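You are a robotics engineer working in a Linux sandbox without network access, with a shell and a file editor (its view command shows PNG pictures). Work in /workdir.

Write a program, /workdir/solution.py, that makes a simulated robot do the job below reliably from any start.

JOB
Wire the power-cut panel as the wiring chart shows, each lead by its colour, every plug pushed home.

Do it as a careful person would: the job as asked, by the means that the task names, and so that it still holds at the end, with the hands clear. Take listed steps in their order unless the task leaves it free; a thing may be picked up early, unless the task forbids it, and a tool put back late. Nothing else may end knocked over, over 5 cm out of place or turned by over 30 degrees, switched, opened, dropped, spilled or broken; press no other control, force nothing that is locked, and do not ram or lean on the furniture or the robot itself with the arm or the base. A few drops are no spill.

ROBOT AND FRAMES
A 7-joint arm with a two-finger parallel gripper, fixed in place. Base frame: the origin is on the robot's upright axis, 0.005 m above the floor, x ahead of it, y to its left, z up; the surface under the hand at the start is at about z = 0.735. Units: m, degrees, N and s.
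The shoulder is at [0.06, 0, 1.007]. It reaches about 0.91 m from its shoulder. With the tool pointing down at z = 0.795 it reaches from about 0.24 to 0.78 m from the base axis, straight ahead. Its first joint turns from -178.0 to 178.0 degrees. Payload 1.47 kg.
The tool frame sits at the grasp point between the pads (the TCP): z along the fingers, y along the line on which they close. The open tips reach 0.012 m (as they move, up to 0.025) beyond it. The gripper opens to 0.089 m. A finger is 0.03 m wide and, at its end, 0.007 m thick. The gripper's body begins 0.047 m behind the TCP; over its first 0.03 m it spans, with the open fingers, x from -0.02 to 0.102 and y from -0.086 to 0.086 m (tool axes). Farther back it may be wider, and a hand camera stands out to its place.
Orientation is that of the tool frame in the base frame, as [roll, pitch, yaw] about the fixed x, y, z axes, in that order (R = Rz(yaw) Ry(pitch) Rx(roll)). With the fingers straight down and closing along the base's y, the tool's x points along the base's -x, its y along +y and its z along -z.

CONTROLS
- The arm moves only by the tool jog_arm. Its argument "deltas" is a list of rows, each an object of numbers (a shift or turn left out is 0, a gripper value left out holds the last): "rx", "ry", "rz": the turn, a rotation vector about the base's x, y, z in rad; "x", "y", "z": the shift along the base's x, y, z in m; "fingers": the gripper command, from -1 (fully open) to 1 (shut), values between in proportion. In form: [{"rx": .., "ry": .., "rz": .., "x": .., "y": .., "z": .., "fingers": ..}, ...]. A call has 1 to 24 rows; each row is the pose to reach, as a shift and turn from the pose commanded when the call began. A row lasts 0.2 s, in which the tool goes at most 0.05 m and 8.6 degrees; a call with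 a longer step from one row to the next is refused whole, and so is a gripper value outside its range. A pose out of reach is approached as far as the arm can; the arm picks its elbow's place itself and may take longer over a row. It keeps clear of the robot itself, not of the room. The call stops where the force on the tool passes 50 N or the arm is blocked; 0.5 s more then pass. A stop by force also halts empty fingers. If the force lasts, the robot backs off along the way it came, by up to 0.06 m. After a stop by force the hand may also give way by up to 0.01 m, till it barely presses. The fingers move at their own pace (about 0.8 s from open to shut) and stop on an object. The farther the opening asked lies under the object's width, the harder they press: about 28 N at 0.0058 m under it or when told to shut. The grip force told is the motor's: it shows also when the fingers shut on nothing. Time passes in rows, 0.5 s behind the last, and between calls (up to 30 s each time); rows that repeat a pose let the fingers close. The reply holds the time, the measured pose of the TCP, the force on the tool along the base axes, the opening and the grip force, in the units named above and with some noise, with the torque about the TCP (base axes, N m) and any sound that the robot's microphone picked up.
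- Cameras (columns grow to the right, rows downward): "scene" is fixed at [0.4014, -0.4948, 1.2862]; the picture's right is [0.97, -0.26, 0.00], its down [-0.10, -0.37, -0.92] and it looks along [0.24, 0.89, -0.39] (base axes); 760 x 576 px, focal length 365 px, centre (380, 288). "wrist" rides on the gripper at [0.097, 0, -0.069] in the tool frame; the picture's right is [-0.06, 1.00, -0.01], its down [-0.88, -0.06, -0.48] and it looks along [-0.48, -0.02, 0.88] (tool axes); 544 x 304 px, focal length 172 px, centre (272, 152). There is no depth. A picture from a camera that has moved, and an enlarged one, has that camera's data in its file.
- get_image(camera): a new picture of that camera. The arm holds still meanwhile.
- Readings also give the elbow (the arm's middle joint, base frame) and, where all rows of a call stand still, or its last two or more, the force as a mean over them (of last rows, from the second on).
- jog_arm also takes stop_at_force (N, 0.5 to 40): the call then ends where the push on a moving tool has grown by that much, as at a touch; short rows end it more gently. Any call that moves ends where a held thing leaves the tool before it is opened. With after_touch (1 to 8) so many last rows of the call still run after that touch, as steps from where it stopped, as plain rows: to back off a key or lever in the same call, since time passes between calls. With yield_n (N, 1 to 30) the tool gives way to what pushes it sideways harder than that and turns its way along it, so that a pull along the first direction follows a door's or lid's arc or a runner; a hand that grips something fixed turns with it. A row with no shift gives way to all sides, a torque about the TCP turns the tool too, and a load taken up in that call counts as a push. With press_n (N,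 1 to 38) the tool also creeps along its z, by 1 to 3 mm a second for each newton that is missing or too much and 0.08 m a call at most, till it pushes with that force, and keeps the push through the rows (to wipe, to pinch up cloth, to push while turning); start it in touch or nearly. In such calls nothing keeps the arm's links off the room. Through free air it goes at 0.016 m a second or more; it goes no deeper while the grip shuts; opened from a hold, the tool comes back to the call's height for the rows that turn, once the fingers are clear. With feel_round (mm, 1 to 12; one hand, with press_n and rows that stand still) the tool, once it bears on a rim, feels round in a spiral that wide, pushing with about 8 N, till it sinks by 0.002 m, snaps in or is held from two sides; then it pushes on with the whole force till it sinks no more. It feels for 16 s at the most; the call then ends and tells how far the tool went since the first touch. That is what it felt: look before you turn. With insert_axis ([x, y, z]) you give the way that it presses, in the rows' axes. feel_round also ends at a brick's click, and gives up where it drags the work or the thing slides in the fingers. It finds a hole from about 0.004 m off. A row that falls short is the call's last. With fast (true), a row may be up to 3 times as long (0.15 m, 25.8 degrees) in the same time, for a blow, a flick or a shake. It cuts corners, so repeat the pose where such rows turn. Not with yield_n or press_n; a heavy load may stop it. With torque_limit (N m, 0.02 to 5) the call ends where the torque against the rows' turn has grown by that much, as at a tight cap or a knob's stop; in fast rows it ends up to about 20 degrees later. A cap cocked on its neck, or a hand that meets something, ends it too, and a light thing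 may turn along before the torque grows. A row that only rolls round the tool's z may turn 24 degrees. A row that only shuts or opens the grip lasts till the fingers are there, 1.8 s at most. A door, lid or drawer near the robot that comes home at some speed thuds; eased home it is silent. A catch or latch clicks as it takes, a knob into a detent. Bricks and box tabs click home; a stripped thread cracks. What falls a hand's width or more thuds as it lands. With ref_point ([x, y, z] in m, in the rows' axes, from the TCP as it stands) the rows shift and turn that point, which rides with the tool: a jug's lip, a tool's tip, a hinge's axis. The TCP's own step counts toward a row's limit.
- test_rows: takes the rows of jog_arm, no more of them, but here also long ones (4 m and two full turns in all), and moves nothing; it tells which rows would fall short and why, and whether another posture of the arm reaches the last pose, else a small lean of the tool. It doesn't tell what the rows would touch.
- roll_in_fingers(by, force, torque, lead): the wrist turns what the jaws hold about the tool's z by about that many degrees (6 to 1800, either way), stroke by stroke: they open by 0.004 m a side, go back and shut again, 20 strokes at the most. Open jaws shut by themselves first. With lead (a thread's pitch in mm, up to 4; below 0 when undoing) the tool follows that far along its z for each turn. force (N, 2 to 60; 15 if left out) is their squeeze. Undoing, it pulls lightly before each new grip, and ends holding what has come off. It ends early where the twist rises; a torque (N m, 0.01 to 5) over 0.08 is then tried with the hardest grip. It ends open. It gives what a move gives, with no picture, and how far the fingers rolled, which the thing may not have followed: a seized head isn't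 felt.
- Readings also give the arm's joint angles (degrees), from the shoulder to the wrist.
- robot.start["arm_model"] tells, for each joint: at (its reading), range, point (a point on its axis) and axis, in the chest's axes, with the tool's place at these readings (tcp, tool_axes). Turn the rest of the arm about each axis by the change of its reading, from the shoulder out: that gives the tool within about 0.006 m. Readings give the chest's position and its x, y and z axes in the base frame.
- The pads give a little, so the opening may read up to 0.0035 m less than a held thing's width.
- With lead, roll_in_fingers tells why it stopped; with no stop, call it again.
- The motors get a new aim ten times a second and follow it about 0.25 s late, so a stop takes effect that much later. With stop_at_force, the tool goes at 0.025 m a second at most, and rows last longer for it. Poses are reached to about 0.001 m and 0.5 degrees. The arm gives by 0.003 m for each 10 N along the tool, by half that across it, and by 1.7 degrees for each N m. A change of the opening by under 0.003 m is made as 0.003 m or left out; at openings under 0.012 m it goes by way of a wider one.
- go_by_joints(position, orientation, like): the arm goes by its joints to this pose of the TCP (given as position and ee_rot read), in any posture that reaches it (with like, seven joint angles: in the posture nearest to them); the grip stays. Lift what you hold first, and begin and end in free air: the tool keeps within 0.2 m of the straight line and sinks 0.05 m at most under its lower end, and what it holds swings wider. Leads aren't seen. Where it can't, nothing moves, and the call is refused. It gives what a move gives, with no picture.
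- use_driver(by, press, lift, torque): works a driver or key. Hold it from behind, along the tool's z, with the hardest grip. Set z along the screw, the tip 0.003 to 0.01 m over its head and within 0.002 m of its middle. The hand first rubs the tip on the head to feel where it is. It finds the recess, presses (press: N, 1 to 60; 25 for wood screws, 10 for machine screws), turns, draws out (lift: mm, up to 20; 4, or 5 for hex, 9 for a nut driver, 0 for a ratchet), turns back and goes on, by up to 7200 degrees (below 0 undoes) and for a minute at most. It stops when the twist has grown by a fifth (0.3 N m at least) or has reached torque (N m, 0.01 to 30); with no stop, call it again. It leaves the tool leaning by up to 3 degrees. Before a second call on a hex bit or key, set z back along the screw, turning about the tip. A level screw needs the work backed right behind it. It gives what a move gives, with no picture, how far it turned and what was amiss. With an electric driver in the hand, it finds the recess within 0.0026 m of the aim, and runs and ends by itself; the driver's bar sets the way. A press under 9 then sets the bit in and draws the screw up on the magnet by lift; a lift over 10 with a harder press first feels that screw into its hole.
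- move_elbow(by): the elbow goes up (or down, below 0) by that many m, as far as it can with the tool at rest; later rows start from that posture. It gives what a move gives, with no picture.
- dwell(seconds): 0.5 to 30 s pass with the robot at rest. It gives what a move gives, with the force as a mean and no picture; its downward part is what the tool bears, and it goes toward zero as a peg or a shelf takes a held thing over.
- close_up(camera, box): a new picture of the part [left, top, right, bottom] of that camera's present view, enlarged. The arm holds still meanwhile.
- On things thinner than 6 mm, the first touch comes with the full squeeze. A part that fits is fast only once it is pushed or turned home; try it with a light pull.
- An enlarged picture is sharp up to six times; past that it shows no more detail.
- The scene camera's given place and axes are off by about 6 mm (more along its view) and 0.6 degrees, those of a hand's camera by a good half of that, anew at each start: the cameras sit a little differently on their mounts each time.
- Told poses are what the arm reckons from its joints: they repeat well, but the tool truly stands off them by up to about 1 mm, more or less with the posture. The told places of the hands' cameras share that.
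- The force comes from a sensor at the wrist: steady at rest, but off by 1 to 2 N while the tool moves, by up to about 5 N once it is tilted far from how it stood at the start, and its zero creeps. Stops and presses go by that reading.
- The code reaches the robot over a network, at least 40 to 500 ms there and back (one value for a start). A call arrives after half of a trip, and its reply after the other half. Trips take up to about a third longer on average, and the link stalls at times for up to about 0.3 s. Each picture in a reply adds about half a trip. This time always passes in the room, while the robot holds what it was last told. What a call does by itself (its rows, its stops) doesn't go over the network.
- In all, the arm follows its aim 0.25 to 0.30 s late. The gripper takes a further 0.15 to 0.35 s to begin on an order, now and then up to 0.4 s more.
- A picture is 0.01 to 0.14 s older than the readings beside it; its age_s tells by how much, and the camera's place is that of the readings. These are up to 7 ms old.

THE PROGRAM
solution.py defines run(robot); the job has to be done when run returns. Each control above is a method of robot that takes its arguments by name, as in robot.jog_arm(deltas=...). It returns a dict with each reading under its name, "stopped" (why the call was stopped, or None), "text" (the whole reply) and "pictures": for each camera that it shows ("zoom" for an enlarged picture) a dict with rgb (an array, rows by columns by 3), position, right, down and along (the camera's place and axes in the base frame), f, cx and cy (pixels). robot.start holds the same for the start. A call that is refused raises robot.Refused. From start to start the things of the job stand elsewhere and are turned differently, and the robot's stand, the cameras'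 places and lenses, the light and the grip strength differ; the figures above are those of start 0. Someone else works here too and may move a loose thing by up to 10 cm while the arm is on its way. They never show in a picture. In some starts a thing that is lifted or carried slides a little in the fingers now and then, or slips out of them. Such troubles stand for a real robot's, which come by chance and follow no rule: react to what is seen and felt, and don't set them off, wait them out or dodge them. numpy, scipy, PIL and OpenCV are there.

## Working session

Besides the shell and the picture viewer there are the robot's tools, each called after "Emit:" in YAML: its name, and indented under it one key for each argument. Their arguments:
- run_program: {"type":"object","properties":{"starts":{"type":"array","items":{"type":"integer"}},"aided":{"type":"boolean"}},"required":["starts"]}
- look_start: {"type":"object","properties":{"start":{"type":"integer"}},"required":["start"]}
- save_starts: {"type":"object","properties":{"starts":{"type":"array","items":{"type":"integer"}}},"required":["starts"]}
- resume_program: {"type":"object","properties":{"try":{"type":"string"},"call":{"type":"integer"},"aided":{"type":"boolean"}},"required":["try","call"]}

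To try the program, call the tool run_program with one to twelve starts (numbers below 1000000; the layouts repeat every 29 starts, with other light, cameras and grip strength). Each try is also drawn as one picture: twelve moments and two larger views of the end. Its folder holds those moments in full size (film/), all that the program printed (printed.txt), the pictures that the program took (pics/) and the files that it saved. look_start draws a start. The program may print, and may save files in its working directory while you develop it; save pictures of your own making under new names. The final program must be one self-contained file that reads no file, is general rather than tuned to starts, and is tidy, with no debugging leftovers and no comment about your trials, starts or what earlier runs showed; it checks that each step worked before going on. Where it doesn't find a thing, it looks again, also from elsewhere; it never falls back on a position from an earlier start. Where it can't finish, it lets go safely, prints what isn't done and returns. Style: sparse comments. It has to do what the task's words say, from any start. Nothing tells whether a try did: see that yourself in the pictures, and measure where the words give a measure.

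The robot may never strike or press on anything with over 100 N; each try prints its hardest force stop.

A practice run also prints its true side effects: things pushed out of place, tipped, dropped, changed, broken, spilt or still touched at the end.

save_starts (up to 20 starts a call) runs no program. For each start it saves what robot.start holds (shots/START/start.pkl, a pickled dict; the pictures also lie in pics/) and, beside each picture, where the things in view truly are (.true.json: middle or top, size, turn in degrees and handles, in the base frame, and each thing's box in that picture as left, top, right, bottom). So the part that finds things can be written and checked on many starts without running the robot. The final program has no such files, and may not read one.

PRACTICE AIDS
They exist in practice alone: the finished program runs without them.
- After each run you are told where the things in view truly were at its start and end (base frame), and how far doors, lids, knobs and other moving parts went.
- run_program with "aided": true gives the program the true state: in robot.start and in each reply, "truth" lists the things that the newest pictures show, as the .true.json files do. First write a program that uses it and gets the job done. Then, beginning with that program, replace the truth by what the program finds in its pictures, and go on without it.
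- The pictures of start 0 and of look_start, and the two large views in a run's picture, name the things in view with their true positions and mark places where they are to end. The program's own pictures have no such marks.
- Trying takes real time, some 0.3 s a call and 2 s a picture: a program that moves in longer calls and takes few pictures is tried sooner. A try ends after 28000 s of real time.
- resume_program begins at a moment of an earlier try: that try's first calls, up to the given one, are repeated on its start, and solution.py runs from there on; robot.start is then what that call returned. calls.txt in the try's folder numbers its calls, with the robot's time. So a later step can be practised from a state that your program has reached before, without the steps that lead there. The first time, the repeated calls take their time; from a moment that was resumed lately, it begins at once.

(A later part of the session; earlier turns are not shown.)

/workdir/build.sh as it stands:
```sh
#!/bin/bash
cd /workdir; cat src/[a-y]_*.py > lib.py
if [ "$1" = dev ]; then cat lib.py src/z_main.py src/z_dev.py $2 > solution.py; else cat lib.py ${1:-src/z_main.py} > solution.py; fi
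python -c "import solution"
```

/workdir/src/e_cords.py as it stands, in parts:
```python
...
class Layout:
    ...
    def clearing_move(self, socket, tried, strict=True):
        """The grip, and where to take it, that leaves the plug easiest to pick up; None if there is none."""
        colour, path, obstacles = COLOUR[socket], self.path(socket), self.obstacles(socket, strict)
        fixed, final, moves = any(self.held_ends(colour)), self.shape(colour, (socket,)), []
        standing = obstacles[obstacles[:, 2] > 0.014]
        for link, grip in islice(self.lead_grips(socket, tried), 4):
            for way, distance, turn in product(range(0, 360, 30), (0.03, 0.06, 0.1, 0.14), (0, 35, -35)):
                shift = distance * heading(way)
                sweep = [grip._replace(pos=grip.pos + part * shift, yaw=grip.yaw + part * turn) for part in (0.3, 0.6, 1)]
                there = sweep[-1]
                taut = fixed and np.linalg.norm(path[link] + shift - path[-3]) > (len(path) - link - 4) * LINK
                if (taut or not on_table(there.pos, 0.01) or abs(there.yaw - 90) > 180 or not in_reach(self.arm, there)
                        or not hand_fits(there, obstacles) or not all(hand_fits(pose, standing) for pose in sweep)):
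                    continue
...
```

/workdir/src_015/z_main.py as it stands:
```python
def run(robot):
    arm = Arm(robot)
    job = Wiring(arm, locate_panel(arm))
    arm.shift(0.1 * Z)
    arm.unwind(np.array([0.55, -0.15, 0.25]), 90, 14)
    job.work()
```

```bash
cd /workdir && cat src/f_job.py src/z_main.py src/z_dev.py
```

```text
# ---------------------------------------------------------------- the job

CARRY_HEIGHT = 0.085
SEARCH = 2.2 * MM * np.array([(0, 0), (0, -1), (0, 1), (0, -2), (1, -0.5), (-1, -0.5), (0, 2)])


class Wiring:
    def __init__(self, arm, sockets):
        self.arm, self.sockets = arm, sockets
        self.filled, self.layout = set(), None
        self.attempts = dict.fromkeys(COLOUR, 0)
        self.tried = {socket: [] for socket in COLOUR}

    # ---- looking

    def survey(self):
        arm, views = self.arm, []
        for x in (0.06, 0.29, 0.54, 0.70)[::1 if arm.pos[0] < 0.35 else -1]:
            arm.camera_to(np.array([x, -0.11, 0.39]), 90, 14, opening=0.02)
            views.append(arm.look(np.array([x, -0.11, 0]), arm.zoom_for(0.57, 0.39)))
        self.layout = Layout(arm, self.sockets, self.filled, views)

    def look_closer(self, spot):
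        arm = self.arm
        arm.unwind(spot * [1, 1, 0] + 0.23 * Z - hand_axes(90, 18) @ arm.camera.pos, 90, 18)
        return TableMap([arm.look(spot, arm.zoom_for(0.28, 0.23))], spot - 0.08, spot + 0.08)

    def inspect(self, socket):
        """How far the socket's plug is from home; None if it isn't in the socket."""
        arm, place = self.arm, self.sockets[socket]
        arm.camera_to(place + [0, -0.04, 0.2], 90, 24)
        return plug_gap(arm.look(place - BODY * Y, 4), place, SOCKETS[socket][0], COLOUR[socket])

    def touch_table(self):
        """Sets the frame's height by touch, and with it the camera's place along the hand."""
        arm, table = self.arm, self.layout.table
        room = ndimage.distance_transform_edt((table.others(None) < 0.3) & on_table(table.points, 0.01))
        spot = table.points.reshape(-1, 3)[(np.minimum(room, 28) - 10 * abs(table.points[..., 0] - 0.33)).argmax()]
        grip = grip_at(spot * [1, 1, 0], 90, 0, 0.013)
        arm.move(grip.pos + 0.08 * Z, 90, 0, opening=grip.opening)
        arm.move(grip.pos + 0.012 * Z, 90, 0, settle=2)
        if arm.shift(-0.02 * Z, step=0.9 * MM, stop_at_force=2):
            raise GiveUp("the table is not where it was seen")
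        offset = (arm.pos[2] - grip.pos[2] - 0.2 * MM) * Z
        arm.reframe(offset)
        arm.camera_error[:3] -= offset @ arm.camera.axes
        arm.shift(0.12 * Z)

    # ---- taking and letting go

    def take(self, grip):
        """Comes down into a grip and shuts the fingers; tells whether they hold something."""
        arm = self.arm
        if not (arm.move(grip.pos + 0.085 * Z, *grip[1:4], settle=1, opening=grip.opening)
                and arm.move(grip.pos + 0.045 * Z, *grip[1:4], settle=1)):
            return False
        arm.move(grip.pos, *grip[1:4], step=3 * MM, stop_at_force=5)
        if arm.pos[2] > grip.pos[2] + 4 * MM:
            return False
        arm.fingers(0)
        return arm.opening > 1.5 * MM

    def holds(self, width):
        return abs(self.arm.opening - width) < MM

    def let_go(self):
        """Opens the fingers and rises; a cord that catches on them is given slack till it drops off."""
        arm = self.arm
        arm.fingers(np.clip(arm.opening + 7 * MM, 0.013, 0.025))
        for turn in (0, 60, -60, 0):
            if arm.shift(max(0.01, 0.2 - arm.pos[2]) * Z, step=0.01, stop_at_force=4):
                return
            pull = bearing(arm.force)
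            arm.shift(min(0, 0.085 - arm.pos[2]) * Z, step=0.01)
            arm.shift(0.03 * heading(pull + turn), step=0.01, stop_at_force=4)
        raise GiveUp("the hand is caught in a cord")

    def put_down(self, spot, yaw, lean):
        arm = self.arm
        grip = grip_at(spot + 3 * MM * Z, yaw, lean, arm.opening)
        if arm.move(np.r_[grip.pos[:2], arm.pos[2]], yaw, lean, step=0.01, stop_at_force=6):
            arm.move(grip.pos, yaw, lean, step=4 * MM, stop_at_force=4)

    # ---- one plug

    def wire(self, socket):
        """One try at putting a plug in its socket, or at laying it where that can be done."""
        arm, layout, kind = self.arm, self.layout, SOCKETS[socket][0]
        plug = layout.loose[socket]
        close = self.look_closer(plug.pos)
        seen = [p for p in layout.loose_plugs(close, plug.colour) if np.linalg.norm(p.pos - plug.pos) < 0.025]
        if not seen:
            if not plug.score or self.attempts[socket]:
                self.lay_clear(socket)
            return
        plug = layout.loose[socket] = seen[0]
        beside = np.outer([-1, 1], plug.width / 2 + np.arange(0, 12) * MM).ravel()
        crowd = close.read(close.others(plug.colour), [*plug.pos[:2], plug.yaw], np.arange(-19, 13) * MM, beside)
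        grip = layout.plug_grip(plug, socket, layout.obstacles(socket), 4 * MM if crowd.max() > 0.5 else 1.3 * MM)
        if (grip is None or close.covered(plug) or (layout.pinned(socket) and self.attempts[socket] < 4)
                or any(np.linalg.norm(grip.pos - pos) < 4 * MM for pos in self.tried[socket])):
            if self.lay_clear(socket) or grip is None:
                return
        self.tried[socket].append(grip.pos)
        taken = self.take(grip)
        if taken and self.holds(kind.width):
            self.plug_in(socket, (plug.pos + kind.height / 2 * Z - arm.pos) @ arm.axes * [1, 0, 1], grip.lean)
        elif taken and self.holds(kind.height):
            self.roll_over(socket, grip)
        else:
            self.let_go()

    def lay_clear(self, socket):
        arm = self.arm
        move = self.layout.clearing_move(socket, self.tried[socket][-3:])
        if move:
            grip, there = move[:2]
            self.tried[socket].append(grip.pos)
            if self.take(grip) and arm.shift(0.02 * Z, step=0.01):
                arm.move(there.pos + 0.02 * Z, *there[1:4], step=0.01, stop_at_force=8)
                arm.shift(-0.017 * Z, step=4 * MM, stop_at_force=4)
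            self.let_go()
        return bool(move)

    def roll_over(self, socket, grip):
        self.let_go()

    def plug_in(self, socket, held, lean):
        """Carries the plug, whose middle lies at held in the hand, to its socket and pushes it home."""
        arm, kind = self.arm, SOCKETS[socket][0]
        mouth = self.sockets[socket] - (BODY / 2 + kind.tip) * Y - hand_axes(90, lean) @ held
        before = np.array([mouth[0], mouth[1] - 0.02, CARRY_HEIGHT])
        carried = (arm.shift((CARRY_HEIGHT - arm.pos[2]) * Z, step=0.01, stop_at_force=8)
                   and arm.move(arm.pos + (before - arm.pos) * [0.4, 0.2, 1], 90, lean, step=0.02, stop_at_force=8)
                   and arm.move(before, 90, lean, step=0.02, stop_at_force=8))
        outcome = "missed" if carried else "caught"
        for aside, up in SEARCH:
            if outcome == "missed" and arm.opening > kind.width - MM:
                arm.move(mouth + [aside, -8 * MM, up], 90, lean, step=0.01, settle=1)
                arm.move(mouth + [aside, -3 * MM, up], 90, lean, settle=2)
                outcome = self.press(socket, mouth, lean, 8 * MM)
        if outcome == "home":
            self.filled.add(socket)
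        elif arm.opening > 5 * MM:
            if carried and arm.shift(-0.04 * Y, step=3 * MM):
                arm.move(before, 90, lean)
                self.put_down(np.array([before[0], -0.1, 0]), 90, lean)
            elif not carried:
                self.put_down(np.array([arm.pos[0], min(arm.pos[1], -0.08), 0]), *arm.angles[:2])
        self.let_go()
        if carried and outcome != "home":
            self.make_sure(socket, False)

    def press(self, socket, mouth, lean, first_step):
        """Pushes the held plug on, giving way sideways and in pitch. Ends unloaded: home, missed or stuck."""
        arm, kind = self.arm, SOCKETS[socket][0]
        free_force, free_torque = arm.force, arm.torque
        aim, aim_lean = arm.pos, arm.angles[1]
        step, tilt, outcome = first_step * Y, 0.0, "stuck"
        for _ in range(20):
            row = np.r_[step, np.radians(tilt), 0, 0]
            ran = arm.jog([row * part for part in (0.3, 0.6, 1, 1, 1)])
            aim, aim_lean = aim + step, aim_lean + tilt
            load, depth, lever = arm.force - free_force, arm.pos[1] - mouth[1], self.sockets[socket] - arm.pos
            couple = (arm.torque - free_torque - np.cross(lever, load))[0]
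            self.trace(load, arm.pos - mouth, couple)
            if "snap" in arm.reply["text"]:
                outcome = "home"
            elif -load[1] > 14 and depth < 1.8 * MM:
                outcome = "missed"
            if not ran:
                return outcome
            if outcome != "stuck" or -load[1] > 40 or depth > kind.tip + 4 * MM:
                break
            give = np.clip(20 * (couple - np.clip(couple, -0.05, 0.05)), -1.5, 1.5)
            lean += give
            tilt = lean - arm.angles[1]
            step = 2.5 * MM * Y + 0.15 * MM * load * [1, 0, 1] - np.cross(np.radians(tilt) * X, lever)
        row = np.r_[arm.pos - aim, np.radians(arm.angles[1] - aim_lean), 0, 0]
        arm.jog([row * part for part in (0.25, 0.5, 0.75, 1, 1)])
        return outcome

    def make_sure(self, socket, snapped):
        """Looks at a socket, and presses its plug once more unless it snapped in and still sits flush."""
        arm, kind, gap = self.arm, SOCKETS[socket][0], self.inspect(socket)
        self.filled.discard(socket)
        if gap is None:
            return False
        self.filled.add(socket)
        if snapped and gap < 2 * MM:
            return True
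        plug = self.layout.seat(socket)._replace(width=kind.width)
        grip = self.layout.plug_grip(plug, socket, PANEL, self.sockets[socket][2] - kind.height / 2)
        if grip:
            if self.take(grip._replace(pos=grip.pos - (max(gap, 0) + 2 * MM) * Y)):
                self.press(socket, arm.pos + (gap - kind.tip) * Y, grip.lean, 2.5 * MM)
            self.let_go()
        return False

    def work(self):
        self.survey()
        self.touch_table()
        for _ in range(45):
            if self.layout.loose:
                socket = min(self.layout.loose, key=lambda s: self.layout.cost(s) + 0.5 * max(0, self.attempts[s] - 2))
                self.wire(socket)
                self.attempts[socket] += 1
            if len(self.filled) == len(COLOUR) and all([self.make_sure(s, True) for s in SOCKETS if s in COLOUR]):
                return
            self.survey()
        raise GiveUp("it took too many tries")


def run(robot):
    arm, job = Arm(robot), None
    try:
        job = Wiring(arm, locate_panel(arm))
        arm.shift(0.1 * Z)
        arm.unwind(np.array([0.55, -0.15, 0.25]), 90, 14)
        job.work()
        print("All leads are wired as the chart shows, and every plug is home.")
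    except (GiveUp, robot.Refused) as reason:
        arm.fingers(0.025)
        left = [socket for socket in COLOUR if not job or socket not in job.filled]
        print(f"Stopped, as {reason}. Not plugged in: {', '.join(left) or 'none, but one may not be home'}.")
    arm.shift(0.1 * Z, step=0.01, stop_at_force=4)


# ======== development logging
import pickle
np.set_printoptions(precision=1, suppress=True, linewidth=200)
LOG = []; DATA = {'surveys': [], 'inspect': [], 'close': []}; BRIEF = []; MAPS = []; VIEWS = []; CALLS = [0]
def log(*a): LOG.append(' '.join(str(x) for x in a))
def S(s): return COLOUR[s][:3] + 'LR'[CHART[COLOUR[s]].index(s)]
def P(p): return '%s%d(%.0f,%.0f,%.0f;%.2f)' % (p.colour, p.width * 1000 + .5, p.pos[0] * 1e3, p.pos[1] * 1e3, p.yaw, p.score)
def I(v, k=1000): return '[' + ' '.join('%.0f' % (x * k) for x in v) + ']'
def px(p): return np.c_[(p[:, 0] + 0.12) * 1000, -p[:, 1] * 1000 - 1].round().astype(np.int32)
def tplugs(arm, truth, colour):
    out = []
    for t in truth or []:
        if t['name'] == colour + ' plug':
            y = t['yaw'] + 90 - np.degrees(np.arctan2(arm.frame[1, 0], arm.frame[0, 0]))
            c = arm.frame.T @ (np.array(t['centre']) - arm.origin) + heading(y) * (0.048 - t['size'][2]) / 2
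            out.append((c, round(wrap(y)), t['tilt'], round(1000 * np.ptp(t['foot_top_z']))))
    return out
def wrapm(cls, name, after, before=None):
    f = getattr(cls, name)
    def g(self, *a, **k):
        if before: before(self, *a, **k)
        r = f(self, *a, **k)
        if after: after(self, r, *a, **k)
        return r
    setattr(cls, name, g)
def plan(L):
    done = frozenset(); o = []
    while len(done) < len(L.loose):
        s = min((s for s in L.loose if s not in done), key=lambda s: L.cost(s, done)); c = L.cost(s, done) - L.remaining(done | {s}); done |= {s}
        o.append(S(s) + (':%.1f' % c if c > 0.25 else ''))
    return ' '.join(o)
def _survey(s, r):
    n, L = len(MAPS), s.layout
    im = np.clip(np.exp(L.table.contrast) * 140, 0, 255).astype(np.uint8)[::-1, :, ::-1].copy()
    for p in L.paths.values():
        for q in px(p): cv2.circle(im, tuple(q.tolist()), 0, (255, 255, 0), -1)
    for p in L.loose.values():
        q = np.array([p.pos + turned(p.yaw) @ [a, b, 0] for a, b in ((-.016, -.011), (-.016, .011), (.016, .011), (.034, 0), (.016, -.011))])
        cv2.polylines(im, [px(q)], True, (255, 0, 255) if p.score else (0, 255, 0), 1)
    cv2.putText(im, str(n), (4, 16), 0, 0.6, (0, 255, 255), 2)
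    MAPS.append(im)
    log('--- survey', n, 'call', CALLS[0], plan(L))
    log('  all', ' '.join(P(p) for p in L.loose.values()), {c: len(p) for c, p in L.paths.items()}, s.arm.reply['joint angles'])
    DATA['surveys'].append(dict(views=VIEWS[-4:], filled=set(s.filled), sockets=s.sockets, shoulder=s.arm.shoulder, call=CALLS[0]))
    if n == 0: cv2.imwrite('chart.png', s.arm.look(np.array([0.35, 0.2, 0.1]), 1.8).rgb[..., ::-1].astype(np.uint8))
wrapm(Wiring, 'survey', _survey)
wrapm(Arm, 'look', lambda s, v, *a, **k: VIEWS.append(dict(v.__dict__, rgb=v.rgb.astype(np.uint8))))
def _table(s, r):
    DATA['frame'] = dict(origin=s.arm.origin.tolist(), frame=s.arm.frame.tolist(), error=s.arm.camera_error.tolist(), sockets={k: v.tolist() for k, v in s.sockets.items()})
wrapm(Wiring, 'touch_table', _table)
wrapm(Wiring, 'look_closer', lambda s, r, spot: DATA['close'].append((len(MAPS) - 1, spot, VIEWS[-1])))
def _wire(s, r, so):
    BRIEF.append(str(len(s.filled)) if so in s.filled else S(so) + ''.join(MARK)); MARK.clear()
MARK = []
wrapm(Wiring, 'wire', _wire, lambda s, so: log('wire', S(so), P(s.layout.loose[so]), 'pinned' * bool(s.layout.pinned(so))))
wrapm(TableMap, 'covered', lambda s, r, p: r and log('  covered'))
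def _move(s, r, so, tried, strict=True):
    if r and strict:
        cv2.polylines(MAPS[-1], [px(r[2][:12])], False, (255, 255, 255), 1); a, b = px(np.array([r[0].pos, r[1].pos])); cv2.arrowedLine(MAPS[-1], tuple(a.tolist()), tuple(b.tolist()), (0, 255, 0), 1)
        log('  clear to', I(r[1].pos), '%.0f' % r[1].yaw, 'plug', I(r[2][0])); MARK.append('~')
    else: log('  clear: relaxed' if not strict else '  clear: NONE')
wrapm(Layout, 'clearing_move', _move)
wrapm(Wiring, 'take', lambda s, r, g: (log('  take', I(g.pos), I(g[1:4], 1), r, 'dz %.1f' % (s.arm.pos[2] * 1000 - g.pos[2] * 1000), 'o %.1f' % (s.arm.opening * 1000), 'call', CALLS[0]), r or MARK.append('t')))
wrapm(Wiring, 'roll_over', lambda s, r, *a: (log('  roll_over', r), MARK.append('r')))
wrapm(Wiring, 'put_down', lambda s, r, *a: (log('  put_down'), MARK.append('p')))
PEAK = [0]
def _trace(s, load, off, couple):
    PEAK[0] = max(PEAK[0], -load[1]); log('    push', off * 1000, load, '%.2f' % couple, 'snap' in s.arm.reply['text'], '%.1f' % s.arm.angles[1])
Wiring.trace = _trace
def _press(s, r, *a): log('  press', r, '%.0f N' % PEAK[0], 'lean %.1f' % s.arm.angles[1]); PEAK[0] = 0; r == 'home' or MARK.append(r[0])
def _held(s, so, mouth, lean, first):
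    arm = s.arm
    if 'truth' in arm.reply and not MARK:
        c = arm.pos + s.sockets[so] - (BODY / 2 + SOCKETS[so][0].tip) * Y - mouth
        t = tplugs(arm, arm.robot.get_image(camera='wrist').get('truth'), COLOUR[so])
        t = min(t, key=lambda q: np.linalg.norm(q[0] - c)) if t else None
        if t and (abs(t[0] - c).max() > 2.2 * MM or abs(t[2] - 90) > 2): log('  held', (t[0] - c) * 1000, t[1:])
wrapm(Wiring, 'press', _press, _held)
def _inspect(s, r, so):
    DATA['inspect'].append((so, s.sockets[so], VIEWS[-1])); log('  inspect', S(so), r and round(r * 1000, 1))
wrapm(Wiring, 'inspect', _inspect)
def _jog(s, r, *a, **k):
    heard = [l for l in s.reply['text'].split('\n') if l.startswith('heard') and 'snap' not in l]
    why = str(s.reply['stopped']).split(';')[0].replace('the force on the tool changed by as much as was asked', 'touch%s' % k.get('stop_at_force'))
    if not r or heard: log('      !', why[11:90], *heard, I(s.pos), s.force)
    if 'left the tool' in why: MARK.append('D')
wrapm(Arm, 'jog', _jog)
wrapm(Arm, 'move', lambda s, r, pos, *a, **k: r or s.reply['stopped'] or log('      short', I(s.pos - pos), s.reply['joint angles']))
class Counted:
    def __init__(self, robot): self.r, self.start, self.Refused = robot, robot.start, robot.Refused
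    def __getattr__(self, name):
        def f(**k):
            CALLS[0] += 1
            try: return getattr(self.r, name)(**k)
            except self.Refused as e: log('      refused', name, str(e)[:200]); raise
        return f
_run = run
def run(robot):
    import traceback
    try: _run(Counted(robot))
    except Exception: log(traceback.format_exc()); print(traceback.format_exc()[-600:])
    open('log.txt', 'w').write('\n'.join(LOG) + '\n')
    for i in range(0, len(MAPS), 6): cv2.imwrite('maps%d.png' % (i // 6), np.vstack(MAPS[i:i + 6]))
    pickle.dump(DATA, open('data.pkl', 'wb'))
    print(' '.join(BRIEF))
```

```bash
cd /workdir && sed -i 's/islice(self.lead_grips(socket, tried), 4)/islice(self.lead_grips(socket, tried, strict), 4)/' src/e_cords.py && ./build.sh dev && cat t18.py lg.sh mp.py && ls runs | tail -8
```

```text
import dev,pickle,glob,time,sys,types
from lib import *
def layout(run,n):
    s=pickle.load(open(f'runs/{run}/data.pkl','rb'))['surveys'][n]
    return Layout(types.SimpleNamespace(shoulder=s['shoulder']),s['sockets'],s['filled'],[dev.mkview(v) for v in s['views']])
def short(s): return COLOUR[s][:3]+'LR'[CHART[COLOUR[s]].index(s)]
def plan(L):
    done=frozenset();o=[]
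    while len(done)<len(L.loose):
        s=min((s for s in L.loose if s not in done),key=lambda s:L.cost(s,done));c=L.cost(s,done)-L.remaining(done|{s});done|={s}
        o.append(short(s)+(':%.1f'%c if c>0.25 else ''))
    return ' '.join(o)
def px(p): return np.c_[(p[:,0]+0.12)*1000,-p[:,1]*1000-1].round().astype(np.int32)
def draw(L):
    im=np.clip(np.exp(L.table.contrast)*140,0,255).astype(np.uint8)[::-1].copy()
    for p in L.paths.values(): cv2.polylines(im,[px(p)],False,(0,255,255),1)
    return im
if __name__=='__main__':
    for k in range(2,10):
        t=time.time();L=layout('015_start%d'%k,0);t1=time.time();print(k,plan(L),'%.1f %.1f'%(t1-t,time.time()-t1))
    ims=[]
    for k,n,so in ((9,15,'router LAN 2'),(9,16,'router LAN 2'),(9,14,'router LAN 2'),(3,2,'terminal POWER'),(3,15,'battery LIGHT'),(6,7,'terminal POWER'),(8,12,'battery LIGHT'),(3,8,'battery USB'),(3,24,'router WAN'),(6,0,'router POWER'),(6,17,'terminal POWER'),(3,19,'battery 9 V')):
        L=layout('015_start%d'%k,n);t=time.time();m=L.clearing_move(so,[]);im=draw(L)
        print(k,n,so,L.loose[so].score>0,'pinned',L.pinned(so),m and (m[0].lean,m[0].roll),'%.1f'%(time.time()-t))
        if m:
            cv2.polylines(im,[px(m[2])],False,(255,0,255),2);a,b=px(np.array([m[0].pos,m[1].pos]));cv2.arrowedLine(im,tuple(a.tolist()),tuple(b.tolist()),(255,255,255),1)
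        x=int(np.clip(px(L.path(so))[6,0]-190,0,650));ims.append(im[:220,x:x+380])
    dev.save('m1',dev.grid(ims,3))
#!/bin/bash
grep -v '^    push\|^  all' runs/$1/log.txt | sed -n "/survey ${2:-0} /,/survey ${3:-99} /p" | cut -c1-150
import sys,cv2,numpy as np
# usage: mp.py run x0 x1 n n n
r=sys.argv[1];x0,x1=int(sys.argv[2])+120,int(sys.argv[3])+120
ims=[]
for n in map(int,sys.argv[4:]):
    im=cv2.imread(f'runs/{r}/maps{n//6}.png');h=250
    im=im[(n%6)*h:(n%6+1)*h,x0:x1].copy();cv2.putText(im,str(n),(4,240),0,0.6,(0,255,255),2);ims.append(im)
k=max(1,min(len(ims),1100//(x1-x0)))
while len(ims)%k: ims.append(ims[0]*0)
cv2.imwrite('pics/m1.png',np.vstack([np.hstack(ims[i:i+k]) for i in range(0,len(ims),k)]))
015_start7
015_start8
015_start9
016_start3
017_start12
017_start14
017_start15
017_start16
```

```bash
cd /workdir && d=$(ls -d runs/017_*16*); echo $d; cut -c1-170 $d/log.txt | head -120
```

```text
runs/017_start16
--- survey 0 call 40 greL redR blaL:0.5 yelL yelR:1.6 redL:0.7 bluR:0.6 bluL:0.9 blaR whiL:0.6 whiR:1.6
  all red12(71,-132,128;0.84) red12(580,-172,-4;0.86) black12(58,-37,160;0.81) black12(372,-45,18;0.88) yellow15(10,-79,172;0.75) yellow15(312,-107,-7;0.79) blue15(233,-4
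      ! row 14: touch2 [330 -165 27] [ 0.1 -0.3  0.6]
wire greL green12(457,-62,170;0.80) 
  take [463 -63 28] [171 8 0] True dz -0.7 o 11.9 call 51
    push [-0.3  3.3 -0.2] [-1.3 -4.8  2.3] 0.00 False 7.8
    push [-0.2  4.8 -0.4] [-1.9 -7.2  3.2] 0.01 False 8.1
    push [-0.3  5.4 -0.2] [ -1.3 -10.    3.2] 0.01 False 7.8
    push [-0.2  5.9 -0.3] [ -2.5 -13.6   4.7] 0.03 False 7.6
    push [-0.2  6.5 -0. ] [ -1.7 -15.7   4. ] 0.03 False 7.7
    push [-0.1 10.5 -0.4] [ -0.6 -12.8   2.3] -0.01 True 8.1
  press home 16 N lean 8.2
--- survey 1 call 74 blaL yelL redR:0.5 yelR:1.6 redL:0.5 bluR:0.4 bluL:0.9 blaR whiL:0.6 whiR:1.3
  all red12(71,-132,128;0.82) red12(580,-172,-4;0.85) black12(58,-38,160;0.80) black12(372,-45,18;0.88) yellow15(10,-79,173;0.77) yellow15(312,-108,-6;0.78) blue15(234,-4
wire blaL black12(58,-38,160;0.80) 
  take [63 -39 28] [162 8 0] True dz -0.0 o 11.9 call 80
  held [ 0.4 -2.6 -0.1] (90, 90, 12)
    push [-0.3  3.8 -0.6] [-0.7 -2.4  0.1] 0.03 False 7.7
    push [-0.4  4.8 -0.5] [-0.8 -5.5  0.4] 0.03 False 7.8
    push [-0.1  5.8 -0.6] [-0.3 -8.   2. ] -0.00 False 7.7
    push [-0.4  6.8 -0.8] [ -0.8 -10.    2.7] -0.01 False 8.1
    push [-0.4  7.4 -0.5] [ -0.9 -15.5   4.1] 0.03 False 7.7
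    push [-0.4  7.9 -0.4] [ -0.3 -18.    5.4] 0.03 False 7.5
    push [-0.5  8.4 -0.8] [ -0.3 -21.7   5.7] 0.03 False 7.9
    push [-0.4 11.9 -0.8] [ -0.7 -18.5   2.8] 0.02 True 7.9
  press home 22 N lean 8.0
--- survey 2 call 105 yelL redR yelR:1.5 bluR:0.4 blaR:0.3 redL:0.8 bluL:0.9 whiL:0.5 whiR:1.3
  all red12(71,-133,127;0.82) red12(580,-172,-4;0.86) black12(377,-51,26;0.86) yellow15(10,-79,173;0.76) yellow15(312,-107,-7;0.71) blue15(233,-44,220;0.61) blue15(832,-1
wire yelL yellow15(10,-79,173;0.76) 
  take [16 -81 28] [174 8 0] True dz 0.3 o 15.2 call 111
    push [-0.4  2.7 -0.5] [-0.  -3.2 -0. ] 0.02 False 7.8
    push [-0.3  5.6 -0.7] [ 0.1 -4.6  1.1] 0.02 False 8.0
    push [-0.3  6.2 -0.5] [ 0.4 -6.5  0.8] 0.02 False 7.8
    push [-0.6  7.7 -0.5] [ 0.7 -9.8  1.8] 0.05 False 8.1
    push [-0.4  9.7 -0.7] [  0.9 -12.    2.8] 0.08 False 8.0
    push [-0.7 10.3 -0.8] [  1.1 -14.7   4.2] 0.01 False 8.3
    push [-0.6 12.1 -1. ] [  1.  -15.1   3. ] 0.02 True 8.8
  press home 15 N lean 8.8
--- survey 3 call 135 redR yelR:1.5 bluR:0.4 blaR:0.3 redL:0.4 bluL:0.9 whiL:0.6 whiR:1.6
  all red12(69,-133,130;0.82) red12(580,-172,-5;0.85) black12(368,-57,32;0.86) yellow15(265,-139,8;0.70) blue15(233,-45,220;0.60) blue15(832,-105,27;0.87) white17(469,-10
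wire redR red12(580,-172,-5;0.85) 
  take [574 -172 28] [-4 8 0] True dz 0.4 o 11.9 call 141
    push [-0.3  3.  -0.2] [-0.5 -4.9  2.1] 0.06 False 7.6
    push [-0.5  4.2 -0.3] [-1.  -7.3  3.2] 0.06 False 7.9
    push [-0.5  5.2 -0.3] [ -0.  -10.3   4. ] 0.04 False 8.3
    push [-0.5  5.8 -0.3] [ -0.5 -13.5   5.1] 0.07 False 8.1
    push [-0.5  9.2 -0.7] [ -0.3 -10.6   2. ] 0.07 True 8.6
  press home 14 N lean 8.6
--- survey 4 call 163 yelR:1.4 redL:1.2 bluR blaR:0.5 bluL:0.8 whiL:0.6 whiR:1.6
  all red12(41,-131,124;0.75) black12(369,-56,33;0.88) yellow15(266,-138,7;0.77) blue15(233,-44,220;0.55) blue15(833,-105,27;0.88) white17(470,-105,181;0.87) white12(744,
wire yelR yellow15(266,-138,7;0.77) 
  take [261 -140 31] [8 8 0] True dz 0.4 o 15.2 call 169
    push [-0.5  4.1  0.2] [ 0.5 -3.5  1.6] -0.00 False 7.7
    push [-0.7  6.3  0.1] [ 0.1 -4.   2. ] -0.03 False 7.9
    push [-0.8  6.8  0.1] [ 0.9 -6.7  1.8] -0.00 False 7.9
    push [-0.6  7.4  0. ] [ 1.1 -9.8  3. ] -0.02 False 7.8
    push [-0.7 10.7 -0.2] [  1.1 -11.1   3.2] 0.02 False 7.8
    push [-0.7 11.2  0. ] [  0.3 -11.2   1.9] 0.02 False 7.6
    push [-0.6 12.8 -0.2] [  0.9 -13.3   2.8] -0.06 True 8.2
  press home 13 N lean 8.1
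--- survey 5 call 193 redL:0.8 bluR bluL:0.9 whiL:0.6 whiR:1.5 blaR
  all red12(41,-130,126;0.82) black12(378,-54,50;0.86) blue15(234,-45,220;0.57) blue15(833,-105,27;0.88) white17(470,-105,182;0.89) white12(744,-93,2;0.87) {'red': 53, 'b
wire redL red12(41,-130,126;0.82) 
  take [44 -136 31] [125 8 0] True dz 0.4 o 11.9 call 199
    push [-0.6  2.8  0.1] [-0.2 -3.3  0.3] -0.00 False 7.7
    push [-0.7  3.3  0. ] [ 1.2 -6.2  1.6] -0.03 False 7.8
    push [-0.6  4.7 -0.4] [ 2.1 -9.9  3.2] 0.00 False 8.0
    push [-0.7  5.1 -0.3] [  2.2 -12.2   2.7] 0.00 False 7.8
    push [-0.6  5.7  0.1] [  2.3 -15.1   3.6] 0.02 False 7.6
    push [-0.5  6.4 -0.1] [  3.5 -18.7   5.1] 0.03 False 7.8
    push [-0.6 10.  -0.3] [  1.1 -15.4   2.3] 0.02 True 8.2
  press home 19 N lean 8.2
--- survey 6 call 223 bluR bluL:0.9 whiL:0.6 whiR:1.5 blaR:0.4
  all black12(378,-54,50;0.85) blue15(233,-45,220;0.58) blue15(833,-105,27;0.88) white17(470,-105,182;0.88) white12(744,-93,0;0.85) {'red': 54, 'black': 33, 'yellow': 30,
wire bluR blue15(833,-105,27;0.88) 
  take [827 -109 28] [28 8 0] True dz 0.5 o 14.9 call 229
    push [-0.1  2.9 -0.2] [-1.  -3.2 -0.1] -0.00 False 7.8
    push [-0.3  5.6 -0.3] [-1.3 -4.5  1.4] -0.01 False 7.9
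    push [-0.1  7.  -0.1] [-1.9 -7.   1.8] -0.01 False 7.7
    push [-0.3  7.8 -0.3] [ -2.4 -10.2   2.9] 0.01 False 7.8
    push [-0.4  8.  -0.5] [ -2.4 -14.2   4.5] -0.02 False 8.0
    push [-0.3 11.3 -0.7] [ -2.5 -12.8   2.4] 0.03 False 8.1
    push [-0.4 12.4 -0.4] [ -2.3 -15.1   3.6] 0.03 True 7.9
  press home 15 N lean 7.7
--- survey 7 call 253 whiR:0.9 bluL:3.7 blaR whiL
  all black12(378,-54,50;0.84) blue15(234,-44,216;0.59) white17(470,-105,180;0.91) white12(744,-94,0;0.87) {'red': 54, 'black': 33, 'yellow': 30, 'blue': 64, 'white': 28,
wire whiR white12(744,-94,0;0.87) 
  take [737 -94 28] [1 8 0] True dz -0.1 o 11.9 call 259
    push [-0.4  2.9 -0.3] [-1.  -3.9  1.1] 0.02 False 7.5
    push [-0.3  4.1 -0.5] [-2.2 -6.7  3.1] -0.00 False 8.0
    push [-0.2  4.9 -0.5] [-1.5 -9.7  3. ] 0.03 False 7.7
    push [-0.1  5.4 -0.3] [ -2.8 -13.3   4.7] 0.03 False 7.6
    push [ 0.   6.  -0.5] [ -2.2 -16.    4.2] 0.03 False 8.0
    push [-0.1  6.7 -0.5] [ -2.3 -19.9   5.8] 0.07 False 7.8
    push [-0.1 10.1 -0.6] [ -1.7 -16.9   2.6] 0.04 True 8.2
  press home 20 N lean 8.2
--- survey 8 call 283 bluL:4.4 whiL:0.5 blaR
  all black12(378,-54,50;0.85) blue15(234,-44,218;0.59) white17(417,-142,169;0.77) {'red': 54, 'black': 33, 'yellow': 30, 'blue': 64, 'white': 28, 'green': 40} [8.7, -34.
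wire bluL blue15(234,-44,218;0.59) pinned
Traceback (most recent call last):
  File "solution.py", line 1185, in run
    try: _run(Counted(robot))
         ~~~~^^^^^^^^^^^^^^^^
  File "solution.py", line 1077, in run
    job.work()
    ~~~~~~~~^^
  File "solution.py", line 1063, in work
    self.wire(socket)
    ~~~~~~~~~^^^^^^^^
  File "solution.py", line 1107, in g
    r = f(self, *a, **k)
  File "solution.py", line 959, in wire
    if self.lay_clear(socket) or grip is None:
       ~~~~~~~~~~~~~~^^^^^^^^
  File "solution.py", line 972, in lay_clear
    move = self.layout.clearing_move(socket, self.tried[socket][-3:])
  File "solution.py", line 1107, in g
    r = f(self, *a, **k)
  File "solution.py", line 831, in clearing_move
    for link, grip in islice(self.lead_grips(socket, tried), 4):
```

```bash
cd /workdir && time python t18.py
```

```text
2 blaL yelL:1.1 yelR:1.4 redL:0.6 whiR bluL redR:3.6 blaR greL whiL bluR 0.8 0.1
3 bluL redR:0.6 blaL:0.8 yelL yelR:1.9 blaR:0.6 whiL:1.8 greL:1.1 redL whiR bluR 0.7 0.1
4 blaL:0.7 yelR:1.0 yelL redR:0.5 blaR:0.3 bluL:2.3 whiL:0.3 whiR greL:0.7 redL bluR 0.7 0.1
5 blaR whiR:0.7 greL whiL:0.7 yelL blaL redL yelR:4.6 bluL:0.3 bluR redR:1.9 0.7 0.1
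6 blaR yelL redL:0.9 whiR bluL:0.7 redR:1.0 blaL yelR:3.4 greL:0.7 whiL bluR 0.7 0.1
7 bluL:2.4 redL blaR blaL:0.8 yelL yelR:0.5 redR:1.4 whiR greL:2.2 bluR whiL 0.7 0.1
8 yelL redL blaL:1.0 yelR:1.5 redR:0.6 whiR:0.7 bluR:0.6 greL:3.0 bluL:0.3 blaR:1.5 whiL:1.4 0.8 0.1
9 redL yelR bluR bluL redR:1.5 blaL:1.1 yelL:1.5 blaR:0.3 greL whiR:2.9 whiL 0.7 0.1
9 15 router LAN 2 True pinned True (0, 0) 0.7
9 16 router LAN 2 True pinned True (0, 0) 0.7
9 14 router LAN 2 False pinned True (0, 0) 0.6
3 2 terminal POWER True pinned False (14, 0) 1.0
3 15 battery LIGHT True pinned False (0, 0) 0.2
6 7 terminal POWER True pinned True (0, 0) 0.7
8 12 battery LIGHT True pinned True (0, 0) 0.1
3 8 battery USB True pinned False (14, 0) 0.3
3 24 router WAN True pinned False (0, 0) 0.6
6 0 router POWER True pinned False (0, 0) 0.9
6 17 terminal POWER True pinned False (0, 0) 0.7
3 19 battery 9 V True pinned False (0, 0) 0.4
real	0m20.172s
user	0m19.810s
sys	0m0.539s
```

View /workdir/pics/m1.png

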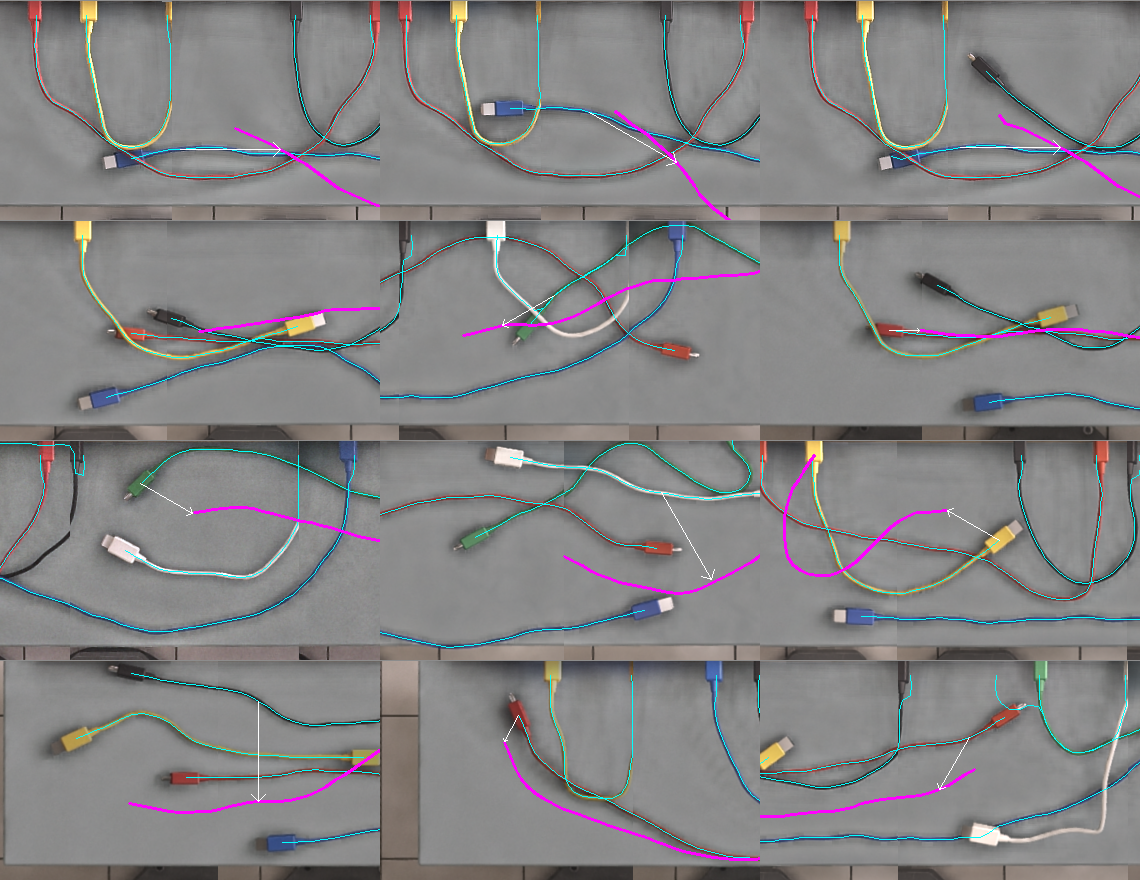

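Emit:
run_program:
  starts: [12,14,15,16,3,6,9,10]
  aided: true

```text
start 12: the simulator could not run this start; take another

start 14: the simulator could not run this start; take another

start 15: the simulator could not run this start; take another

start 16: the program ran to its end; ended at 1593 s after 679 calls; force stops 0; side effects: none; picture: runs/018_start16/film.png
truly, at the start (base frame, m): red lead middle [0.384, 0.172, 0.736]; red plug middle [0.274, 0.394, 0.74], turned -21.0 degrees; red plug middle [0.502, -0.062, 0.74], turned -152.0 degrees; black lead middle [0.405, 0.304, 0.737]; black plug middle [0.348, 0.453, 0.74], turned 13.0 degrees; black plug middle [0.504, 0.18, 0.74], turned -131.0 degrees; yellow lead middle [0.353, 0.336, 0.737]; yellow plug middle [0.287, 0.475, 0.741], turned 26.0 degrees; yellow plug middle [0.42, 0.198, 0.741], turned -154.0 degrees; blue lead middle [0.561, 0.032, 0.737]; blue plug middle [0.431, 0.3, 0.741], turned 72.0 degrees; blue plug middle [0.688, -0.234, 0.741], turned -106.0 degrees; white lead middle [0.578, -0.048, 0.737]; white plug middle [0.503, 0.066, 0.739], turned 34.0 degrees; white plug middle [0.654, -0.161, 0.74], turned -146.0 degrees; green lead middle [0.627, -0.07, 0.739]
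truly, at the end (base frame, m): red lead middle [0.331, 0.307, 0.748]; red plug middle [0.338, 0.516, 0.768], turned -59.0 degrees; red plug middle [0.51, 0.229, 0.768], turned -59.0 degrees; black lead middle [0.425, 0.21, 0.753]; black plug middle [0.471, 0.294, 0.768], turned -59.0 degrees; black plug middle [0.533, 0.193, 0.768], turned -32.0 degrees; yellow lead middle [0.316, 0.395, 0.752]; yellow plug middle [0.365, 0.474, 0.768], turned -59.0 degrees; yellow plug middle [0.408, 0.405, 0.768], turned -59.0 degrees; blue lead middle [0.513, 0.106, 0.76]; blue plug middle [0.452, 0.332, 0.768], turned -58.0 degrees; blue plug middle [0.675, -0.038, 0.768], turned -58.0 degrees; white lead middle [0.555, 0.023, 0.769]; white plug middle [0.577, 0.119, 0.769], turned -59.0 degrees; white plug middle [0.644, 0.009, 0.768], turned -59.0 degrees; green lead middle [0.623, -0.052, 0.744]
All leads are wired as the chart shows, and every plug is home.
1 2 3 4 5 6 7 8 bluL~ bluL~ 9 bluL~ bluL~ 10 bluL~ bluL~ bluL~ 11 whiLp whiL~t whiL~t whiLp whiL~t whiL~t whiL~t 11

start 3: the program ran to its end; ended at 1537 s after 811 calls; force stops 0; side effects: none; picture: runs/018_start3/film.png
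truly, at the start (base frame, m): red lead middle [0.533, 0.129, 0.751]; red plug middle [0.385, 0.351, 0.755], turned 32.0 degrees; red plug middle [0.676, -0.092, 0.755], turned -129.0 degrees; black lead middle [0.487, 0.274, 0.751]; black plug middle [0.396, 0.405, 0.755], turned 22.0 degrees; black plug middle [0.578, 0.152, 0.755], turned -176.0 degrees; yellow lead middle [0.416, 0.318, 0.751]; yellow plug middle [0.328, 0.443, 0.755], turned 35.0 degrees; yellow plug middle [0.504, 0.192, 0.755], turned -144.0 degrees; blue lead middle [0.503, 0.097, 0.751]; blue plug middle [0.317, 0.334, 0.755], turned 50.0 degrees; blue plug middle [0.686, -0.147, 0.755], turned -128.0 degrees; white lead middle [0.786, -0.067, 0.753]; white plug middle [0.725, 0.054, 0.754], turned 29.0 degrees; white plug middle [0.859, -0.181, 0.755], turned -137.0 degrees; green lead middle [0.785, -0.057, 0.753]
truly, at the end (base frame, m): red lead middle [0.497, 0.291, 0.768]; red plug middle [0.406, 0.49, 0.783], turned 128.0 degrees; red plug middle [0.605, 0.222, 0.783], turned -53.0 degrees; black lead middle [0.567, 0.127, 0.779]; black plug middle [0.574, 0.221, 0.759], turned -10.0 degrees; black plug middle [0.631, 0.188, 0.782], turned -53.0 degrees; yellow lead middle [0.396, 0.366, 0.77]; yellow plug middle [0.437, 0.452, 0.783], turned -54.0 degrees; yellow plug middle [0.485, 0.386, 0.783], turned -52.0 degrees; blue lead middle [0.563, 0.07, 0.76]; blue plug middle [0.536, 0.318, 0.783], turned -53.0 degrees; blue plug middle [0.794, -0.028, 0.782], turned -54.0 degrees; white lead middle [0.663, 0.027, 0.772]; white plug middle [0.682, 0.119, 0.782], turned -54.0 degrees; white plug middle [0.758, 0.015, 0.783], turned -53.0 degrees; green lead middle [0.756, -0.057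, 0.758]
Stopped, as it took too many tries. Not plugged in: router POWER.
1 2 3 4 5 blaL~ whiL~ redLmmmmmmmp blaL~ blaL~ 6 7 8 9 10 blaL~ blaL blaL blaL blaL blaL blaL blaL blaL blaL blaL blaL blaL blaL blaL blaL blaL blaL blaL blaL blaL blaL blaL blaL blaL blaL blaL blaL blaL blaL

start 6: the simulator could not run this start; take another

start 9: the program ran to its end; ended at 810 s after 438 calls; force stops 0; side effects: none; picture: runs/018_start9/film.png
truly, at the start (base frame, m): red lead middle [0.332, 0.446, 0.754]; red plug middle [0.146, 0.583, 0.754], turned 64.0 degrees; red plug middle [0.469, 0.239, 0.754], turned -125.0 degrees; black lead middle [0.308, 0.469, 0.751]; black plug middle [0.203, 0.59, 0.754], turned 38.0 degrees; black plug middle [0.423, 0.357, 0.754], turned -128.0 degrees; yellow lead middle [0.279, 0.552, 0.751]; yellow plug middle [0.167, 0.651, 0.754], turned 60.0 degrees; yellow plug middle [0.406, 0.476, 0.754], turned -108.0 degrees; blue lead middle [0.383, 0.354, 0.75]; blue plug middle [0.13, 0.512, 0.754], turned 93.0 degrees; blue plug middle [0.634, 0.175, 0.754], turned -133.0 degrees; white lead middle [0.613, 0.254, 0.752]; white plug middle [0.498, 0.321, 0.753], turned 54.0 degrees; white plug middle [0.743, 0.231, 0.754], turned -88.0 degrees; green lead middle [0.652, 0.262, 0.752]
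truly, at the end (base frame, m): red lead middle [0.236, 0.491, 0.76]; red plug middle [0.162, 0.677, 0.781], turned -39.0 degrees; red plug middle [0.432, 0.478, 0.782], turned -36.0 degrees; black lead middle [0.362, 0.427, 0.766]; black plug middle [0.372, 0.523, 0.782], turned -37.0 degrees; black plug middle [0.466, 0.452, 0.782], turned -37.0 degrees; yellow lead middle [0.186, 0.56, 0.769]; yellow plug middle [0.205, 0.65, 0.782], turned -37.0 degrees; yellow plug middle [0.27, 0.601, 0.782], turned -37.0 degrees; blue lead middle [0.44, 0.318, 0.76]; blue plug middle [0.338, 0.551, 0.782], turned -37.0 degrees; blue plug middle [0.685, 0.293, 0.781], turned -37.0 degrees; white lead middle [0.546, 0.306, 0.772]; white plug middle [0.536, 0.401, 0.782], turned -36.0 degrees; white plug middle [0.639, 0.324, 0.781], turned -36.0 degrees; green lead middle [0.639, 0.25, 0.758]
All leads are wired as the chart shows, and every plug is home.
1 2 3 4 5 6 7 yelL~ 8 yelL~ 9 yelL~ 10 11

start 10: the program ran to its end; ended at 2851 s after 1276 calls; force stops 0; side effects: none; picture: runs/018_start10/film.png
truly, at the start (base frame, m): red lead middle [0.354, 0.335, 0.742]; red plug middle [0.121, 0.466, 0.745], turned 61.0 degrees; red plug middle [0.586, 0.204, 0.745], turned -119.0 degrees; black lead middle [0.399, 0.421, 0.742]; black plug middle [0.288, 0.536, 0.745], turned 44.0 degrees; black plug middle [0.511, 0.316, 0.745], turned -155.0 degrees; yellow lead middle [0.265, 0.451, 0.742]; yellow plug middle [0.121, 0.496, 0.746], turned 74.0 degrees; yellow plug middle [0.393, 0.37, 0.746], turned -134.0 degrees; blue lead middle [0.478, 0.23, 0.742]; blue plug middle [0.257, 0.431, 0.746], turned 15.0 degrees; blue plug middle [0.755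, 0.077, 0.746], turned -119.0 degrees; white lead middle [0.731, 0.121, 0.742]; white plug middle [0.636, 0.203, 0.744], turned 23.0 degrees; white plug middle [0.859, 0.097, 0.745], turned -101.0 degrees; green lead middle [0.728, 0.221, 0.743]
truly, at the end (base frame, m): red lead middle [0.284, 0.403, 0.752]; red plug middle [0.197, 0.591, 0.773], turned -32.0 degrees; red plug middle [0.478, 0.412, 0.773], turned -32.0 degrees; black lead middle [0.427, 0.346, 0.757]; black plug middle [0.415, 0.452, 0.774], turned -33.0 degrees; black plug middle [0.514, 0.388, 0.773], turned -33.0 degrees; yellow lead middle [0.232, 0.47, 0.764]; yellow plug middle [0.239, 0.565, 0.773], turned -33.0 degrees; yellow plug middle [0.308, 0.522, 0.774], turned -32.0 degrees; blue lead middle [0.499, 0.252, 0.752]; blue plug middle [0.38, 0.476, 0.773], turned -32.0 degrees; blue plug middle [0.744, 0.244, 0.774], turned -33.0 degrees; white lead middle [0.608, 0.25, 0.761]; white plug middle [0.587, 0.341, 0.773], turned -30.0 degrees; white plug middle [0.694, 0.272, 0.773], turned -34.0 degrees; green lead middle [0.728, 0.209, 0.75]
Stopped, as it took too many tries. Not plugged in: phone POWER.
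yelL~ 1 2 3 yelR~ 4 5 6 7 8 bluL~ 9 redL~ 10 11 whiRssssssp whiR~ whiR~ whiR~ whiR~t whiR~ whiR~ whiR~ whiRp whiR~ 11 whiLs~ whiL~t whiLp whiLp whiL~ whiL~ whiL~t whiL~ whiR~ whiR~ 10 whiR~ whiR~ whiR~ whiR~ whiR~ 11 whiRs~
```

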